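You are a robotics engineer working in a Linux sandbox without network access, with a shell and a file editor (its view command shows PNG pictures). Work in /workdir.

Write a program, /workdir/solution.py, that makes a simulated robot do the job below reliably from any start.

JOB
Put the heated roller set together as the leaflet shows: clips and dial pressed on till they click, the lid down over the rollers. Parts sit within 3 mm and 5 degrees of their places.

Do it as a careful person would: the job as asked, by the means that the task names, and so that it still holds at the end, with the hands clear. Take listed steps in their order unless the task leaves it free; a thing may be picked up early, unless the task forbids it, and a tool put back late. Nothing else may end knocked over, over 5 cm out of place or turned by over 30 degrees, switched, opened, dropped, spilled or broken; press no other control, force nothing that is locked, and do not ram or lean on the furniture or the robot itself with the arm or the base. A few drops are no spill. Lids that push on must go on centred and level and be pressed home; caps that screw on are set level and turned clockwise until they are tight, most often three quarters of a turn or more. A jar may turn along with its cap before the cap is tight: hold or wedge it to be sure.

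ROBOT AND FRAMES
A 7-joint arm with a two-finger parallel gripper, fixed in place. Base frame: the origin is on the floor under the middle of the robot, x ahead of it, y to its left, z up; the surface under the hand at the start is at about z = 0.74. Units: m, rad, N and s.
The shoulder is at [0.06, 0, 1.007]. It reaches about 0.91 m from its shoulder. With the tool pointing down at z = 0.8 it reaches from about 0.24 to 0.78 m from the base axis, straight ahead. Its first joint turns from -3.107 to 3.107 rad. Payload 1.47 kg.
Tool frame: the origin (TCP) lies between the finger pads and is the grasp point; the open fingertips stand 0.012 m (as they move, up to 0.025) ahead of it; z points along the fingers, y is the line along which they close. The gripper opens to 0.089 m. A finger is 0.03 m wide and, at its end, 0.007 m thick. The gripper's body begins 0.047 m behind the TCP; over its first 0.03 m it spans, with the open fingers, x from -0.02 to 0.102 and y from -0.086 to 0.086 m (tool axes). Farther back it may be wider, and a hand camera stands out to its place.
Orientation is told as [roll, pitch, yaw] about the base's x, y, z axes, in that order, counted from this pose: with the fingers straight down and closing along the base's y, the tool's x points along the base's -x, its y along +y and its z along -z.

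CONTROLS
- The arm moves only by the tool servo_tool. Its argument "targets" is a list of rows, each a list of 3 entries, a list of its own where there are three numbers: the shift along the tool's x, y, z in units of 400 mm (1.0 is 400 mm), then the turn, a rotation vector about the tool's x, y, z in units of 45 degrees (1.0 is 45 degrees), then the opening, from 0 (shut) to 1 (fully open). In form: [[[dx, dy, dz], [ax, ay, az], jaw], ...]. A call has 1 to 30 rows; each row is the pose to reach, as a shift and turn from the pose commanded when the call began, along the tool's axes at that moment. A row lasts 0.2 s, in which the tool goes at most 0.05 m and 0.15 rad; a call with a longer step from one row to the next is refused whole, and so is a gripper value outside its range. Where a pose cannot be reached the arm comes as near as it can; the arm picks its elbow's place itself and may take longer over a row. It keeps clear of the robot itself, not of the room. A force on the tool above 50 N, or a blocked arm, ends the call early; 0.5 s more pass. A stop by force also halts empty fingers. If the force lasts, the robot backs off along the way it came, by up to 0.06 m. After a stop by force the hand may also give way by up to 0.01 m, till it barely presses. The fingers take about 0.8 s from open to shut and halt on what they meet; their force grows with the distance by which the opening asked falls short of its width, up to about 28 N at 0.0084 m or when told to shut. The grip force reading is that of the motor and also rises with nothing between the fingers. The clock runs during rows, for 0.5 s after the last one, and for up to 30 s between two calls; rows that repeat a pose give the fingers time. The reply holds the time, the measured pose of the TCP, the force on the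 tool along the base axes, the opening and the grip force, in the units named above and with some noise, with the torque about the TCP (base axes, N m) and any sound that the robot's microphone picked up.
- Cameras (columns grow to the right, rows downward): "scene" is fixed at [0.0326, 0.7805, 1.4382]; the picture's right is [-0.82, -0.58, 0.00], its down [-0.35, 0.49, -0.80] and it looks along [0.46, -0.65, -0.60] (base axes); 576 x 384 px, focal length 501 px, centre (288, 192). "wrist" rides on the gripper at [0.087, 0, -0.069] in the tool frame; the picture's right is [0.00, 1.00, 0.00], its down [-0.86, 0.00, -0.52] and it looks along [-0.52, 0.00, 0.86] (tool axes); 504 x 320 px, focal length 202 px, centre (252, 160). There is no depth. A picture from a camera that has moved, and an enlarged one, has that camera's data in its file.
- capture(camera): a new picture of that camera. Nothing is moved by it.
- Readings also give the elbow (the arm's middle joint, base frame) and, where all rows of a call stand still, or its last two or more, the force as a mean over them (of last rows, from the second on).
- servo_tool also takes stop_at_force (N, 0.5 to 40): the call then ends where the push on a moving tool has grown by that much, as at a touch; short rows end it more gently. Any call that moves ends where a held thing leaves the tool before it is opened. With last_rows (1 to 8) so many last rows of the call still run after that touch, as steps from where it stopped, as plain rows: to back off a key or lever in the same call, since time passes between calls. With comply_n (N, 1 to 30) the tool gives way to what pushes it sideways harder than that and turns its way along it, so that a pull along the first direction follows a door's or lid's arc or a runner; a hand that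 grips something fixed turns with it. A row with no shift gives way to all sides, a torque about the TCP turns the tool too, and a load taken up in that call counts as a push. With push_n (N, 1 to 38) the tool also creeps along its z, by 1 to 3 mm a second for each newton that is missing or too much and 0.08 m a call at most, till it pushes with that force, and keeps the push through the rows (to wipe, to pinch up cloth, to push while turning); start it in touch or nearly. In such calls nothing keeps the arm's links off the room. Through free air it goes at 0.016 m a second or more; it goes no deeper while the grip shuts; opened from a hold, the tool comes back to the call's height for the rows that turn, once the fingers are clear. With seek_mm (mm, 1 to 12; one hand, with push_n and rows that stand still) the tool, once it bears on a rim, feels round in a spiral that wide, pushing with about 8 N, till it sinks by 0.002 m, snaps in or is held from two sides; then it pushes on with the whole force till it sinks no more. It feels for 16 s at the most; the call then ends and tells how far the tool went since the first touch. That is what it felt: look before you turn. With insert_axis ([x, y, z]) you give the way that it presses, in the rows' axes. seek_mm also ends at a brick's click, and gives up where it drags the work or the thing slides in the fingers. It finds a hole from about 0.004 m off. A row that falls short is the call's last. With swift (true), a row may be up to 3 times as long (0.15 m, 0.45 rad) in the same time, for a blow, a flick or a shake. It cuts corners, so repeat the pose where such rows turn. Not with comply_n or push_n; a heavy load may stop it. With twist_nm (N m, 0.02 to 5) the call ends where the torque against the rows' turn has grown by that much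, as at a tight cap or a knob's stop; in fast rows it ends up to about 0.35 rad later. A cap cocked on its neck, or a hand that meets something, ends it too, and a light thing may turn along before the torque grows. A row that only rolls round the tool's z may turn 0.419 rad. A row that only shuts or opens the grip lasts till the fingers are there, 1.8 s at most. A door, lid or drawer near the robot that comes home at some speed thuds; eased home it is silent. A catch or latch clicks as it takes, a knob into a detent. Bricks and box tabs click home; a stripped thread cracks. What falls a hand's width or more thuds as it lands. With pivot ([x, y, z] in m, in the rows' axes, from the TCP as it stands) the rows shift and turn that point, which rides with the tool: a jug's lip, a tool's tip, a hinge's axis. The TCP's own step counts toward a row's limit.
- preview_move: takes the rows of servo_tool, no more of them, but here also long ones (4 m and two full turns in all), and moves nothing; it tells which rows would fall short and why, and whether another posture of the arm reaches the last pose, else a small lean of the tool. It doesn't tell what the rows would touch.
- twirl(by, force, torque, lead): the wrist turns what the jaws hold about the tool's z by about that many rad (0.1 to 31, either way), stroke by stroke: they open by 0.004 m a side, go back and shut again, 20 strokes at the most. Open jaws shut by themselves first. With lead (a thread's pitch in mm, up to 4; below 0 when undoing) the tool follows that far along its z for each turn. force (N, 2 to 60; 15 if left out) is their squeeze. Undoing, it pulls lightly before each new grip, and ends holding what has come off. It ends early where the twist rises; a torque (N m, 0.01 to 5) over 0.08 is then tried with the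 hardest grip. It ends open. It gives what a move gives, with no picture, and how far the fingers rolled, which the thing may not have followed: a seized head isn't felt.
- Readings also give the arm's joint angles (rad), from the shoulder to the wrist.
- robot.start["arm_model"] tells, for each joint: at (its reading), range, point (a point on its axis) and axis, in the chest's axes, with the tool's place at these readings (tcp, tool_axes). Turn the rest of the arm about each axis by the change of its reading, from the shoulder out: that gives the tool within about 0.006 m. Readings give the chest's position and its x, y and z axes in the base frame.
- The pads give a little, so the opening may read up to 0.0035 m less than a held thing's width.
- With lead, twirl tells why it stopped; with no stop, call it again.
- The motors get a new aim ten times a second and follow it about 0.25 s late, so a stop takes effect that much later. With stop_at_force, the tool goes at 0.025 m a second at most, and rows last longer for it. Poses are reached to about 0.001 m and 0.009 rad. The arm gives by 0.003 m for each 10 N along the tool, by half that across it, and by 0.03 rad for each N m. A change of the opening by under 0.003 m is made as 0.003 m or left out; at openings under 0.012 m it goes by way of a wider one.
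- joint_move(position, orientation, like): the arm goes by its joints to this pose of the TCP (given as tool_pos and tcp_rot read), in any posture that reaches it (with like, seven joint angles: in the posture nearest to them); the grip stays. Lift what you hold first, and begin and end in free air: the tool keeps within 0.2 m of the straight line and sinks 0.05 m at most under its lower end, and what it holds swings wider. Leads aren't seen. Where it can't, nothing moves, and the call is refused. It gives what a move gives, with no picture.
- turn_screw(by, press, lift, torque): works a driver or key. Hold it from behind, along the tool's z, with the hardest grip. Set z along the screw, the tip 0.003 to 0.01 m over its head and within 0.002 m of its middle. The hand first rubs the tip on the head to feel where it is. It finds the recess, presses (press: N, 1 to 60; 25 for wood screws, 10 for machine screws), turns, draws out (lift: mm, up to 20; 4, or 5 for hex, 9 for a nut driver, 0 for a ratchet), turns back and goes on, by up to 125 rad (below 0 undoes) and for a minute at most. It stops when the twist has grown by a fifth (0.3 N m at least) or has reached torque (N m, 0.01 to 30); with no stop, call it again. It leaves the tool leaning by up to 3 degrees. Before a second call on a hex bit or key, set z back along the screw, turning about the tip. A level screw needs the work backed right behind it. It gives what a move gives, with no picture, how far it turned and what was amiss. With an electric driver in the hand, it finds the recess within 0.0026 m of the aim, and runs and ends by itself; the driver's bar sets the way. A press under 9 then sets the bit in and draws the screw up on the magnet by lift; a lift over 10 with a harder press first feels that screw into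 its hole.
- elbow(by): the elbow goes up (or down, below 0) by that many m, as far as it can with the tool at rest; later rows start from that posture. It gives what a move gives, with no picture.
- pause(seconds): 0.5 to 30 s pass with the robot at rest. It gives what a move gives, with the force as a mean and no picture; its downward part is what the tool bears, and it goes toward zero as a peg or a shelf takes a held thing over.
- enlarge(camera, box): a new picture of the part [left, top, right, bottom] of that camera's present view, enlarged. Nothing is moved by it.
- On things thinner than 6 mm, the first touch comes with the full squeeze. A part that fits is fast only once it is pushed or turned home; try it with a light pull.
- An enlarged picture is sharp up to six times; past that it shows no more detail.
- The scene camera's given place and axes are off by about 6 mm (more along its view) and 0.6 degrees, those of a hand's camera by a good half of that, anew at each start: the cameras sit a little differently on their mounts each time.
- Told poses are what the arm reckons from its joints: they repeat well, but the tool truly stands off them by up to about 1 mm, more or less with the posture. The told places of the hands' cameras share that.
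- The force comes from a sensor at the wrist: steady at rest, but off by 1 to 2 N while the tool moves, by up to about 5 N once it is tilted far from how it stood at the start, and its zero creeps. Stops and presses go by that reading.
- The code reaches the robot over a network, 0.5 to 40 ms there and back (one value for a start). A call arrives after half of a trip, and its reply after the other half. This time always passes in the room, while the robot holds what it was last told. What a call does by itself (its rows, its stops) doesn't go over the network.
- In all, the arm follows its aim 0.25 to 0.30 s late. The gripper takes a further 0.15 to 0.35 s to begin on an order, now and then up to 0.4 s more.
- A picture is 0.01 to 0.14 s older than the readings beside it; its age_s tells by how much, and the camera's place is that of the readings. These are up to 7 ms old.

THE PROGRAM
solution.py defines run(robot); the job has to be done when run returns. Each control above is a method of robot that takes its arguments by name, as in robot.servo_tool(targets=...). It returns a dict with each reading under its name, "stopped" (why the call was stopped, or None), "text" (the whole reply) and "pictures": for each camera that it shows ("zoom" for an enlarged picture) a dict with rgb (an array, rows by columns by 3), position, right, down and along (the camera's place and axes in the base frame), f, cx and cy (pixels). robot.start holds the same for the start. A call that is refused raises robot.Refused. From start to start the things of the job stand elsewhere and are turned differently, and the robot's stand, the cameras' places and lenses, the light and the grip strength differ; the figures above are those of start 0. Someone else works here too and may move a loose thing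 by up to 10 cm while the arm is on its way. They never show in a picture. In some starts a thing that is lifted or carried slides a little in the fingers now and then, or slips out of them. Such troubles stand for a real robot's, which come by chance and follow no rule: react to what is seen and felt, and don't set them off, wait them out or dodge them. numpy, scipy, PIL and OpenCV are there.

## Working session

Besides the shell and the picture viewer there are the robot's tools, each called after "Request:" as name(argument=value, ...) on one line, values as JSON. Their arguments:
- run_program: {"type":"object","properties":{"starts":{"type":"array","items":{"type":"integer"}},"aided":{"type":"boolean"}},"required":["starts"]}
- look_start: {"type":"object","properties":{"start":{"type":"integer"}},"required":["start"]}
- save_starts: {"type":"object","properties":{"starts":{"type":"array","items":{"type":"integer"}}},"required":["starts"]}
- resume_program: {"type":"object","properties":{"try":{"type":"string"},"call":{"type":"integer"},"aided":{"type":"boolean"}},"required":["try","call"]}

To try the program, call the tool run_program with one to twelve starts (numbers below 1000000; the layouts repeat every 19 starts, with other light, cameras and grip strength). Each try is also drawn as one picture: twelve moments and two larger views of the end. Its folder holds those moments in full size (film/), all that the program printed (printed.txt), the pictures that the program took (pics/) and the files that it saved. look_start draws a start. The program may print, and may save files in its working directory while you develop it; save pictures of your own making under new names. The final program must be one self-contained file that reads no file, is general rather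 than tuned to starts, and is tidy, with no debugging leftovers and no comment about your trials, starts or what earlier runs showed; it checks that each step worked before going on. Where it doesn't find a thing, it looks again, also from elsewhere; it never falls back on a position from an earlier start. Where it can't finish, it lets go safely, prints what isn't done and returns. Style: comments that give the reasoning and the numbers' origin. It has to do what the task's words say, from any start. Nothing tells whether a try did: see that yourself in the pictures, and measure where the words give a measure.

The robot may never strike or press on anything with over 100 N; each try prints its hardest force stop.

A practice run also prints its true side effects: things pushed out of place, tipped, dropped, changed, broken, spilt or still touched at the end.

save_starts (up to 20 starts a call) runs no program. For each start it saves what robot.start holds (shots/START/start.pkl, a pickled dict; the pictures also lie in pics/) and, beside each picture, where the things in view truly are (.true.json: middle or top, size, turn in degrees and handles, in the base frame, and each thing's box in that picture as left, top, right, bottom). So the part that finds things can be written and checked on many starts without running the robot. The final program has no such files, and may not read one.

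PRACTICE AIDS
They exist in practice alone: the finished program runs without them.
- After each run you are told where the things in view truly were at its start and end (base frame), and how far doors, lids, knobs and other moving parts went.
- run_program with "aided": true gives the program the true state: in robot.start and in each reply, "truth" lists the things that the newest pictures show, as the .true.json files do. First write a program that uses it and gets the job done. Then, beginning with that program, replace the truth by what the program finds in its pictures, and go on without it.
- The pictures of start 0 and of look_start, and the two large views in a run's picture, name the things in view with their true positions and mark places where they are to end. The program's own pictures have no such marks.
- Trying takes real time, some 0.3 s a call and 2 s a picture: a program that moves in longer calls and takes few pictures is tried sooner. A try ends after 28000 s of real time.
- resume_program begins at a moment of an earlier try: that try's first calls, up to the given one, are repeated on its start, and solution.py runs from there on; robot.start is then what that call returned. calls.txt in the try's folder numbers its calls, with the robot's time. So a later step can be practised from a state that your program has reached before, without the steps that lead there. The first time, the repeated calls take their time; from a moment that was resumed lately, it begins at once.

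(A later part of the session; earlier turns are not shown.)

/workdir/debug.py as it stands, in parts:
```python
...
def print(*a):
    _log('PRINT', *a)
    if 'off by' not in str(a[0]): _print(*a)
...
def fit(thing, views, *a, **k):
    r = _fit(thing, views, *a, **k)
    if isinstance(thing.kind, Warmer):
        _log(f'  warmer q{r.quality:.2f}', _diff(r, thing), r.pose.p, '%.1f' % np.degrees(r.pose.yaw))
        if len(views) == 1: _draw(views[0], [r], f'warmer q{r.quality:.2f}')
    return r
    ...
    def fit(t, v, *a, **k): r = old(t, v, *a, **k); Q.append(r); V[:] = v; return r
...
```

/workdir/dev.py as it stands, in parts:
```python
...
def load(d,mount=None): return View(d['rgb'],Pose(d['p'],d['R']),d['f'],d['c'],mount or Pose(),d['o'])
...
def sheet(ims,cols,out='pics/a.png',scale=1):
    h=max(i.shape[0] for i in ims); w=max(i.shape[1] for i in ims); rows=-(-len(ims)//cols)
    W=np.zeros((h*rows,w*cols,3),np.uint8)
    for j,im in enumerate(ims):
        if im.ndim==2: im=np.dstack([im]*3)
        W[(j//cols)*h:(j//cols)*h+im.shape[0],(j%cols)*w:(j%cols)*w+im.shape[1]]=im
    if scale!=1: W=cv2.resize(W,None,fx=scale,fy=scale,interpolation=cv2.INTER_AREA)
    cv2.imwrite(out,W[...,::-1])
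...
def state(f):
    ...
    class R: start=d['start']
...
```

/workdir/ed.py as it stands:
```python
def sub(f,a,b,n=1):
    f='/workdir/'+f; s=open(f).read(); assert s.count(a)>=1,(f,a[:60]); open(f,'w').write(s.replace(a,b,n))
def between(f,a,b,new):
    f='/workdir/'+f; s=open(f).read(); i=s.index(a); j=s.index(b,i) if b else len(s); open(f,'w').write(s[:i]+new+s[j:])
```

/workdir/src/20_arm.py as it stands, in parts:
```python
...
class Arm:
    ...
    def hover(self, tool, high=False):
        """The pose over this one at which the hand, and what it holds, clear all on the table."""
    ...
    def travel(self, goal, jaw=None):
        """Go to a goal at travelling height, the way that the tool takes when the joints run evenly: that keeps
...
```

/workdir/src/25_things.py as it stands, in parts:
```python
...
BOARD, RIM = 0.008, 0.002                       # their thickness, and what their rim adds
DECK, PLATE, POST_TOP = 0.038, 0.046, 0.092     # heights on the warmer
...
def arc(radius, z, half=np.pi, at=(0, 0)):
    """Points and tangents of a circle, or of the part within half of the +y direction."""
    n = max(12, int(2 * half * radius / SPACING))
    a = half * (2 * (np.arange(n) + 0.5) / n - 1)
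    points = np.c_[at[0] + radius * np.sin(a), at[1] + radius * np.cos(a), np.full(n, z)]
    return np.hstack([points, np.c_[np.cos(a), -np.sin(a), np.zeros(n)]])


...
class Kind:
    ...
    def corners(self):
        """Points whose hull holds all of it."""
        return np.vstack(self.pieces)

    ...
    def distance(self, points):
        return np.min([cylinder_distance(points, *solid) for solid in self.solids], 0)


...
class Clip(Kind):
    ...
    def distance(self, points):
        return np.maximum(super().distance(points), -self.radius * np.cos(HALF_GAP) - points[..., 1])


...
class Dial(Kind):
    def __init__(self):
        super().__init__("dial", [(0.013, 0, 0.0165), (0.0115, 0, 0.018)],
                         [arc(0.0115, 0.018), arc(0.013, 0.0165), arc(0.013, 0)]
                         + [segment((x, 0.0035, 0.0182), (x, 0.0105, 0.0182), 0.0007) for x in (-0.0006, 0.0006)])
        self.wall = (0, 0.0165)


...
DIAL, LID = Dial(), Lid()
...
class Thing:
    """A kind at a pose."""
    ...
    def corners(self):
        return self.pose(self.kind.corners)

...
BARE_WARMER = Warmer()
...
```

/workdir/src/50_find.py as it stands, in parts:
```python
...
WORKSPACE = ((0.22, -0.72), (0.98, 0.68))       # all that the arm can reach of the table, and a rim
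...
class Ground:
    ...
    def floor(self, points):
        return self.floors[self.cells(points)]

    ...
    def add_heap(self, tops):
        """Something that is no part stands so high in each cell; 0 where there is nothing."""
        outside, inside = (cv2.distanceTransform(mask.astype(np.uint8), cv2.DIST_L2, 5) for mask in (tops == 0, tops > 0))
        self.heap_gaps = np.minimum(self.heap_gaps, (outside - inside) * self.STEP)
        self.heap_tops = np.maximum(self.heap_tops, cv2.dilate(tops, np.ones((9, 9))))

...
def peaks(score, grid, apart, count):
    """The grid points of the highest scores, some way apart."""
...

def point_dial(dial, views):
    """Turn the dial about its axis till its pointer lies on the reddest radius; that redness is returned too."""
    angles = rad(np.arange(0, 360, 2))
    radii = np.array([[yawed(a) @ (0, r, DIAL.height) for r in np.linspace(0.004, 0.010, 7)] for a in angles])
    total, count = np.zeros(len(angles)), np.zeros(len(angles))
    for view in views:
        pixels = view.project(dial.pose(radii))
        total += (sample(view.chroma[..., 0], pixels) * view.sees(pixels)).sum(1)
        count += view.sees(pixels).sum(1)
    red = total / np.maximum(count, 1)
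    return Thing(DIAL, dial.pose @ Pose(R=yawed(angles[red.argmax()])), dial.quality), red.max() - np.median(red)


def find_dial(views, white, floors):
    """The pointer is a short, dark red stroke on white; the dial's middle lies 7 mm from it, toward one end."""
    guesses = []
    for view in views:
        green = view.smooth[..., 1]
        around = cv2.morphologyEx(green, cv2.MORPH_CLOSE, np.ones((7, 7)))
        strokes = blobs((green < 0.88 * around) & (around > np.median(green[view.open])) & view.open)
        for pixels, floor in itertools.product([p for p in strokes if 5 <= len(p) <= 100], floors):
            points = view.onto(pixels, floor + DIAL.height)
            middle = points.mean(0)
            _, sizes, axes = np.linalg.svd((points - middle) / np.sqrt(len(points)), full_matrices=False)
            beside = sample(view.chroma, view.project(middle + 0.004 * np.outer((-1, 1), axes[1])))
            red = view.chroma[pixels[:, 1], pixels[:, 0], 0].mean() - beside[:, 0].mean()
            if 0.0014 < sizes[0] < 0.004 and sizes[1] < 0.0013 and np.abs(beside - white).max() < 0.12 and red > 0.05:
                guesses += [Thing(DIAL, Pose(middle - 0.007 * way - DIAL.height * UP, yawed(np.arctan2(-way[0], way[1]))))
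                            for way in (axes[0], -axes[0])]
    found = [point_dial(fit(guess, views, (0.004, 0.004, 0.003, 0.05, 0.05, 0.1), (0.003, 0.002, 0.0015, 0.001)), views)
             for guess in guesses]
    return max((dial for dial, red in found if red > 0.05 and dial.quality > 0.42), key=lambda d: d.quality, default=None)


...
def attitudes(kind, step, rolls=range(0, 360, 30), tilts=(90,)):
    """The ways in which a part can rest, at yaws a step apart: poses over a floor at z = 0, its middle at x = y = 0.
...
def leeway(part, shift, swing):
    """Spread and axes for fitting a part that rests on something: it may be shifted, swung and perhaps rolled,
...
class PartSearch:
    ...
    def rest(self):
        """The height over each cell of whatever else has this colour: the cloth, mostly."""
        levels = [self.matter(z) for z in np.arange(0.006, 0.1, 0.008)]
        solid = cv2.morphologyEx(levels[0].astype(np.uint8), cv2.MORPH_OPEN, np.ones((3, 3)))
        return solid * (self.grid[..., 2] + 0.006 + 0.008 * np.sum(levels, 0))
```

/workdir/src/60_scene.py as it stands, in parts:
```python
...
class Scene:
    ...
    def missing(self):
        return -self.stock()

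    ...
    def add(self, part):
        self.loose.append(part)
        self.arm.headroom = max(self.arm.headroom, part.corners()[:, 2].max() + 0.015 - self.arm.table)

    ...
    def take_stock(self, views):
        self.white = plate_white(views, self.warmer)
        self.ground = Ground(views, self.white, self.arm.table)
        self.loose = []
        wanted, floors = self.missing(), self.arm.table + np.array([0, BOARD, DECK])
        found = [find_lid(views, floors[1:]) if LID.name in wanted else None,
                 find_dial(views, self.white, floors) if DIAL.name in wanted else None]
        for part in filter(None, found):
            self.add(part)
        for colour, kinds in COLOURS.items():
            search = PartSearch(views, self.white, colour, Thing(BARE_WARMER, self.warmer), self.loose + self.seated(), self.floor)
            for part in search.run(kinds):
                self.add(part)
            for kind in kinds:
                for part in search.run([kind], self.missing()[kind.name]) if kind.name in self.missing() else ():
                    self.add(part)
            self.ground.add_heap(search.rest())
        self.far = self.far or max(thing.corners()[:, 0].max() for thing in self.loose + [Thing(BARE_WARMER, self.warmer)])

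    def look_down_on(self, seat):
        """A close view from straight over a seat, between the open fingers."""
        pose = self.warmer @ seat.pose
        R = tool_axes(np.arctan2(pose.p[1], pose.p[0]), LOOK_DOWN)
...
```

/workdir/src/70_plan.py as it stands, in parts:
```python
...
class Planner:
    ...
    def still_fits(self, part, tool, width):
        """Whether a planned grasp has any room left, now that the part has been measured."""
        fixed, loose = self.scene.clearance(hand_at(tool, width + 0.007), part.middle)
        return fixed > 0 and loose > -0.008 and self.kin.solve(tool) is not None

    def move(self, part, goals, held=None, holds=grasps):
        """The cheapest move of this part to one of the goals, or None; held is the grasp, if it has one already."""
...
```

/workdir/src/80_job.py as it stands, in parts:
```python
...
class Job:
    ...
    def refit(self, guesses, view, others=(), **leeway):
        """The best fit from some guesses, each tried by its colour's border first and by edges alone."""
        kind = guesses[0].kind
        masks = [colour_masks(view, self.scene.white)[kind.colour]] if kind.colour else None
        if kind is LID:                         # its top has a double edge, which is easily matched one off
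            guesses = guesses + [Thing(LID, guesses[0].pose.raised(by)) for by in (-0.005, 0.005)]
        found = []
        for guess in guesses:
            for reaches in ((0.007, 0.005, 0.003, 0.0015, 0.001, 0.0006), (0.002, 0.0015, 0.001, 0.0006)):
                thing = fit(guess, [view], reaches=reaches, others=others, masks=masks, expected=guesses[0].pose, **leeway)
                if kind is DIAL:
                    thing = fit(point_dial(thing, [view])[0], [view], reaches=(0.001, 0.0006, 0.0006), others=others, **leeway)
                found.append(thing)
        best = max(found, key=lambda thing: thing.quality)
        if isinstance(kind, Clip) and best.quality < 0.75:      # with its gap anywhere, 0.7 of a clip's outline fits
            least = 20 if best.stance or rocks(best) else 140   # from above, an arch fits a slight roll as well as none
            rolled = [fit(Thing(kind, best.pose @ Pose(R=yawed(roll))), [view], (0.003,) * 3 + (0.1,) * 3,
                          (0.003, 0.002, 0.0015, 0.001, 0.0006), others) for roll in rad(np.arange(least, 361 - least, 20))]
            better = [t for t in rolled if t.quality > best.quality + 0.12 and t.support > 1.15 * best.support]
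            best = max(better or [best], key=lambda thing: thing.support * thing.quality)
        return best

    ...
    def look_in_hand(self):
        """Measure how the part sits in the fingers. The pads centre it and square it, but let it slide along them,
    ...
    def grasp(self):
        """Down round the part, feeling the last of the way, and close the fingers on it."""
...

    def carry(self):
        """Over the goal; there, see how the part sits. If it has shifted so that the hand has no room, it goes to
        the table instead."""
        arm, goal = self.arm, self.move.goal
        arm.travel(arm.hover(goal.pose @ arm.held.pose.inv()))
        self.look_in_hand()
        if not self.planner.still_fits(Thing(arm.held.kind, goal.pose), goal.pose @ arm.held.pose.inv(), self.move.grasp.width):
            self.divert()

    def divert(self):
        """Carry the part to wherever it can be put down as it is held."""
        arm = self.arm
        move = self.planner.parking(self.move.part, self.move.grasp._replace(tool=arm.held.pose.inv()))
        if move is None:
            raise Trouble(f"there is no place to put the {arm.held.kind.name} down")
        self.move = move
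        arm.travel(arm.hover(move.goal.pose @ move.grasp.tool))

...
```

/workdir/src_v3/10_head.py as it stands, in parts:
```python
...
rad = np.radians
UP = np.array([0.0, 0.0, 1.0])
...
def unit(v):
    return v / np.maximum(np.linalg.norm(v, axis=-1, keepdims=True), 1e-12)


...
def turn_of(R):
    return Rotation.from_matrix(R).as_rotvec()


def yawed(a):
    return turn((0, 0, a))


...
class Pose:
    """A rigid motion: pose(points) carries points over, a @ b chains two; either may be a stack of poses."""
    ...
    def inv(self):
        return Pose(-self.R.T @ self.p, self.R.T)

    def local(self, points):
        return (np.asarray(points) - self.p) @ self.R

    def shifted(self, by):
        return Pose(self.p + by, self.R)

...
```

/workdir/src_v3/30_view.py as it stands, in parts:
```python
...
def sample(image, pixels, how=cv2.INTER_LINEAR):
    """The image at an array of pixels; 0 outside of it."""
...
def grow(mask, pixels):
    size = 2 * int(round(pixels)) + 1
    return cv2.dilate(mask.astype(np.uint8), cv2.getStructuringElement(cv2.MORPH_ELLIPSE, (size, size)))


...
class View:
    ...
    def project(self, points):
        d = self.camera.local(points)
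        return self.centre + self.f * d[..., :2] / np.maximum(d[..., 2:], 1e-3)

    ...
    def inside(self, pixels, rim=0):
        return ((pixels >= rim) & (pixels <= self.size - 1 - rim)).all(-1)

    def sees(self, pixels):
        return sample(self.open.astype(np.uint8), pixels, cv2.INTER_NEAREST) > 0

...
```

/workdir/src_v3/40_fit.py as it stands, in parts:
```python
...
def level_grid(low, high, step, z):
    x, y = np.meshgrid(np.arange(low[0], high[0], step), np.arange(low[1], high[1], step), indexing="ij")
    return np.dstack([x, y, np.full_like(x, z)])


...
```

Request:
resume_program(try="022_start62", call=59, aided=true)

```text
start 62: the program ran to its end; ended at 213 s after 171 calls; force stops 0; side effects: none; picture: runs/025_start62/film.png
truly, at the start (base frame, m): roller warmer middle [0.668, 0.093, 0.786], turned -4.0 degrees; large roller middle [0.565, 0.489, 0.778], turned -92.0 degrees; large roller middle [0.437, 0.323, 0.77], turned 7.0 degrees; large roller middle [0.632, 0.392, 0.778], turned -92.0 degrees; small roller middle [0.367, 0.437, 0.77], turned -165.0 degrees; small roller middle [0.43, 0.244, 0.77], turned 132.0 degrees; small roller middle [0.623, 0.504, 0.778], turned -120.0 degrees; small roller middle [0.574, 0.398, 0.778], turned 145.0 degrees; warmer lid middle [0.747, 0.389, 0.799], turned -92.0 degrees; large roller clip middle [0.453, -0.284, 0.757], turned 163.0 degrees; large roller clip middle [0.471, -0.15, 0.757], turned 3.0 degrees; large roller clip middle [0.729, -0.315, 0.766], turned -85.0 degrees; small roller clip middle [0.574, -0.265, 0.761], turned 75.0 degrees; small roller clip middle [0.672, -0.261, 0.761], turned -165.0 degrees; small roller clip middle [0.652,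 -0.11, 0.761], turned -26.0 degrees; small roller clip middle [0.727, -0.095, 0.761], turned 103.0 degrees
truly, at the end (base frame, m): roller warmer middle [0.668, 0.093, 0.786], turned -4.0 degrees; large roller middle [0.565, 0.489, 0.778], turned -92.0 degrees; large roller middle [0.437, 0.323, 0.77], turned 7.0 degrees; large roller middle [0.632, 0.392, 0.778], turned -92.0 degrees; small roller middle [0.367, 0.437, 0.77], turned -165.0 degrees; small roller middle [0.43, 0.244, 0.77], turned 132.0 degrees; small roller middle [0.574, 0.398, 0.778], turned 145.0 degrees; warmer lid middle [0.747, 0.389, 0.799], turned -92.0 degrees; large roller clip middle [0.453, -0.284, 0.757], turned 163.0 degrees; large roller clip middle [0.471, -0.15, 0.757], turned 3.0 degrees; large roller clip middle [0.729, -0.315, 0.766], turned -85.0 degrees; small roller clip middle [0.574, -0.265, 0.761], turned 74.0 degrees; small roller clip middle [0.672, -0.261, 0.761], turned -165.0 degrees; small roller clip middle [0.652, -0.11, 0.761], turned -26.0 degrees; small roller clip middle [0.727, -0.095, 0.761], turned 103.0 degrees; heat dial middle [0.356, -0.357, 0.749], turned -99.0 degrees
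Not done; not in place: 1 x dial, 3 x large roller, 4 x small roller, 3 x large clip, 4 x small clip, 1 x lid
```

```bash
cd /workdir; cut -c1-150 runs/025_start62/log.txt | tail -40
```

```text
[4]   look dial q0.97 [ 0.2  0.4 -0.3]mm [0.1 0.5 1.4]deg [ 0.6446 -0.195   0.7569]
[8]   feel 6 free=True off [ 0.2 -0.3  0.4] F [ 0.3 -0.4 -0.4] o0.0400 click=False
[13]   hand dial q1.00 [ 0.3  0.6 -0.3]mm [-0.8  0.6  0.1]deg [ 0.4579 -0.0357  0.8766]
[16]   feel 3 free=False off [-0.  -0.4  8.3] F [-0.2  0.   0.9] o0.0256 click=False
[56] DROP [] [ 0.456  -0.036   0.7541]
[56] DROP no move 1
[60]   look dial q0.96 [-0.2  0.4 -1.6]mm [-3.  -0.  -0.6]deg [ 0.4558 -0.0356  0.7524]
[63]   feel 6 free=True off [ 0.3 -0.1 -0.2] F [-0.1 -0.1 -0.4] o0.0396 click=False
[69]   hand dial q0.98 [0.2 0.7 0.6]mm [-2.   0.5 -0.1]deg [ 0.645  -0.1943  0.808 ]
[72]   feel 3 free=False off [-0.2 -0.4  6.8] F [-0.5  0.2  0.3] o0.0256 click=False
[112] DROP [] [ 0.6443 -0.1953  0.7621]
[116]   look dial q0.94 [-0.5  0.7 -0.4]mm [ 83.6 -48.4   0.3]deg [ 0.6438 -0.1946  0.7617]
[119]   look dial q0.95 [-0.  -0.3  0.1]mm [-1.6  0.9 -0. ]deg [ 0.6438 -0.1949  0.7617]
[122]   feel 6 free=True off [ 0.5  0.4 -0.3] F [ 0.1  0.  -0.3] o0.0396 click=False
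[127]   hand dial q0.96 [-0.1 -0.1 -2.3]mm [  1.3   1.6 158.8]deg [ 0.3553 -0.3546  0.786 ]
[130]   feel 3 free=False off [ 0.2 -1.1  7.8] F [-0.1 -0.2  0.2] o0.0240 click=False
[171] DROP [] [ 0.356  -0.356   0.7501]
[171] PRINT Not done; not in place: 1 x dial, 3 x large roller, 4 x small roller, 3 x large clip, 4 x small clip, 1 x lid
[171] real 233 cpu 8
```

```bash
cd /workdir; cat > t_x.py <<'EOF'
from dev import *
ims=[]
for f in sorted(glob.glob(f'runs/025_start62/d?.pkl')):
    d=pickle.load(open(f,'rb')); V=[load(v,Pose(*d['mount'])) for v in d['survey']]; m=Thing(DIAL,Pose(*d['guess'])).middle; row=[]
    for v in V:
        u=v.project(m).round().astype(int)
        if v.inside(u,40): row.append(cv2.resize(v.rgb[u[1]-40:u[1]+40,u[0]-40:u[0]+40],None,fx=2.5,fy=2.5,interpolation=cv2.INTER_CUBIC))
    ims+=(row+[np.zeros((200,200,3),np.uint8)]*6)[:5]
sheet(ims,5)
EOF
python3 t_x.py
```

```text
(no output)
```

View /workdir/pics/a.png

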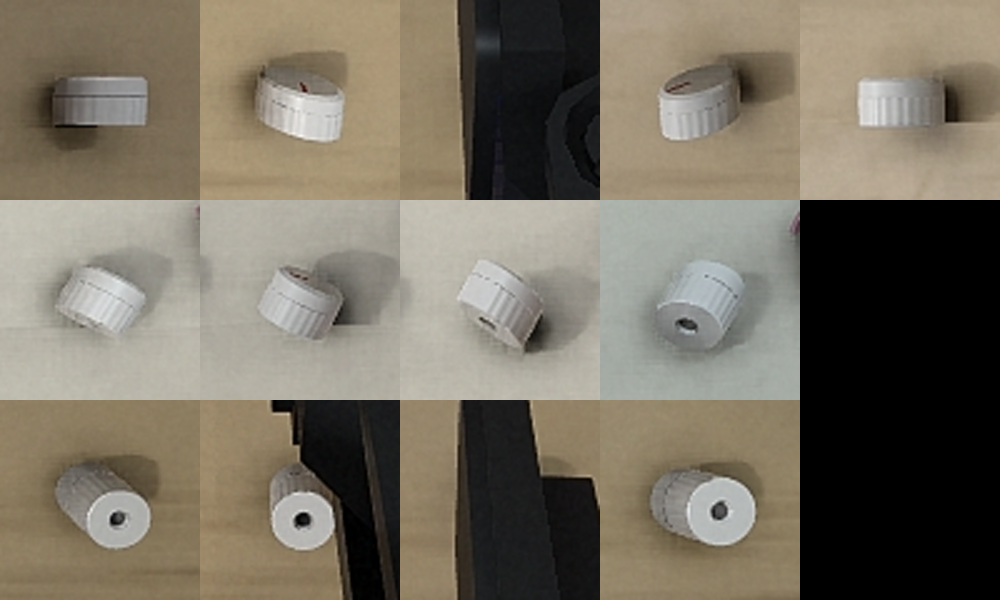

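```bash
cd /workdir; cat > /tmp/e.py <<'EOF'
import sys; sys.path.insert(0,'/workdir')
from ed import *
sub('src/25_things.py','[arc(0.0115, 0.018), arc(0.013, 0.0165), arc(0.013, 0)]','[arc(0.0115, 0.018), arc(0.013, 0.0165), arc(0.013, 0), arc(0.0035, 0)]')
between('src/50_find.py','def point_dial(dial, views):','def find_dial(','''def point_dial(dial, views):
    """Turn the dial about its axis till its pointer lies on the reddest radius. If its top is in view and shows
    no red, this is not how it lies: its quality is then 0."""
    angles = rad(np.arange(0, 360, 2))
    radii = np.array([[yawed(a) @ (0, r, DIAL.height) for r in np.linspace(0.004, 0.010, 7)] for a in angles])
    total, count = np.zeros(len(angles)), np.zeros(len(angles))
    for view in views:
        pixels = view.project(dial.pose(radii))
        seen = view.sees(pixels) & (unit(dial.pose.local(view.camera.p))[2] > 0.35)
        total += (sample(view.chroma[..., 0], pixels) * seen).sum(1)
        count += seen.sum(1)
    red = total / np.maximum(count, 1)
    if red.max() - np.median(red) < 0.05:
        return Thing(DIAL, dial.pose, dial.quality * (count.min() == 0 and dial.stance < 1))
    return Thing(DIAL, dial.pose @ Pose(R=yawed(angles[red.argmax()])), dial.quality)


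''')
sub('src/50_find.py','''    return max((dial for dial, red in found if red > 0.05 and dial.quality > 0.42), key=lambda d: d.quality, default=None)
''','''    return max((dial for dial in found if dial.quality > 0.42), key=lambda dial: dial.quality, default=None)


def find_fallen_dial(views, white, known, floor):
    """On its side or its head the dial is just a spot whiter than wood or board, which all views put at one place."""
    step = 0.002
    grid = level_grid(*WORKSPACE, step, 0)
    grid[..., 2] = floor(grid)
    spots = np.full(grid.shape[:2], np.inf)
    for view in views:
        pixels = view.project(grid + 0.014 * UP)
        whiteness = cv2.blur(-np.abs(sample(view.chroma, pixels) - white).sum(-1), (5, 5))
        spot = cv2.morphologyEx(whiteness, cv2.MORPH_TOPHAT, np.ones((23, 23)))
        spots = np.where(grow(~view.sees(pixels), 3), spots, np.minimum(spots, spot))
    spots[np.isinf(spots) | np.any([thing.distance(grid + 0.014 * UP) < 0.008 for thing in known], 0)] = 0
    found = []
    for _, spot in peaks(cv2.GaussianBlur(spots, (0, 0), 0.005 / step), grid, 0.03, 8):
        for pose in attitudes(DIAL, 30, [0]):
            dial = Thing(DIAL, pose.shifted(spot))
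            dial = point_dial(fit(dial, views, reaches=(0.005, 0.003, 0.002), **leeway(dial, 0.004, 0.2)), views)
            found.append(point_dial(fit(dial, views, reaches=(0.0015, 0.001), **leeway(dial, 0.002, 0.1)), views))
    return max((dial for dial in found if dial.quality > 0.55), key=lambda dial: dial.quality, default=None)
''')
sub('src/80_job.py','''                if kind is DIAL:
                    thing = fit(point_dial(thing, [view])[0], [view], reaches=(0.001, 0.0006, 0.0006), others=others, **leeway)
''','''                if kind is DIAL and (thing := point_dial(thing, [view])).quality:
                    thing = fit(thing, [view], reaches=(0.001, 0.0006, 0.0006), others=others, **leeway)
''')
sub('src/60_scene.py','''            self.ground.add_heap(search.rest())
        self.far = self.far or max(thing.corners()[:, 0].max() for thing in self.loose + [Thing(BARE_WARMER, self.warmer)])
''','''            self.ground.add_heap(search.rest())
        things = self.loose + [Thing(BARE_WARMER, self.warmer)]
        if DIAL.name in self.missing() and (dial := find_fallen_dial(views, self.white, things, self.floor)):
            self.add(dial)
        self.far = self.far or max(thing.corners()[:, 0].max() for thing in things)
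''')
between('src/80_job.py','    def carry(self):','    def divert(self):','''    def carry(self):
        """Over the goal; there, see how the part sits. If it has turned much, or shifted so that the hand has no
        room, it goes to the table instead."""
        arm, goal = self.arm, self.move.goal
        arm.travel(arm.hover(goal.pose @ arm.held.pose.inv()))
        self.look_in_hand()
        tool = goal.pose @ arm.held.pose.inv()
        turned = np.linalg.norm(turn_of(arm.pose.R.T @ tool.R)) > rad(35)
        if turned or not self.planner.still_fits(Thing(arm.held.kind, goal.pose), tool, self.move.grasp.width):
            self.divert()

''')
EOF
python3 /tmp/e.py; ./build.sh; cat > t_x.py <<'EOF'
from dev import *
import dev
job=state('runs/022_start62/m0059.pkl'); sc=job.scene
for f in sorted(glob.glob(f'runs/025_start62/d?.pkl')):
    d=pickle.load(open(f,'rb')); V=[load(v,Pose(*d['mount'])) for v in d['survey']]; g=Thing(DIAL,Pose(*d['guess'])); t=time.process_time()
    a=find_dial(V,sc.white,sc.arm.table+np.array([0,BOARD,DECK])); known=[p for p in sc.loose if p.kind is not DIAL]+[Thing(BARE_WARMER,sc.warmer)]
    b=find_fallen_dial(V,sc.white,known,sc.floor); c=find_fallen_dial(V,sc.white,known+[g],sc.floor)
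    print('%.0fs'%(time.process_time()-t),a and a.quality,b and (round(b.quality,2),(b.middle-g.middle)*1000,b.pose.R[:,2]@g.pose.R[:,2]),c and (c.quality,c.middle))
EOF
timeout 500 python3 t_x.py
```

```text
2227 solution.py
28s None (np.float64(0.73), array([-0.2338,  0.3114, -0.5676]), np.float64(0.999946431470231)) None
29s None None None
28s None (np.float64(0.94), array([-1.482 ,  0.2875, -0.1956]), np.float64(0.9998346402305267)) None
```

```bash
cd /workdir && ls && wc -l src/*.py && cat resume.txt 2>/dev/null
```

```text
__pycache__
base.py
build.sh
cal.pkl
debug.py
dev.py
e1.npy
ed.py
exp2.py
exp3.py
exp4.py
exp5.py
exp6.py
exp7.py
exp_data.py
meas.py
meas2.py
meas3.py
meas4.py
meas5.py
mode.txt
obs.pkl
pics
resume.txt
runs
seq39.pkl
seq42.pkl
sets.py
shots
show.sh
solution.py
src
src_v1
src_v2
src_v3
start0
summ.py
t_55.py
t_56.py
t_all.py
t_asym.py
t_asym2.py
t_bd.py
t_bd2.py
t_bd3.py
t_bd4.py
t_cal.py
t_cl.py
t_cov.py
t_find.py
t_g.py
t_g2.py
t_g3.py
t_gap.py
t_lid.py
t_no.py
t_pl.py
t_plan.py
t_roll.py
t_sh.py
t_slips.py
t_st.py
t_st2.py
t_tilt.py
t_tr.py
t_x.py
tile.py
    84 src/10_head.py
   249 src/20_arm.py
   327 src/25_things.py
   124 src/30_view.py
   134 src/40_fit.py
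   440 src/50_find.py
   202 src/60_scene.py
   179 src/70_plan.py
   318 src/80_job.py
  2057 total
/workdir/runs/022_start62/m0059.pkl
```

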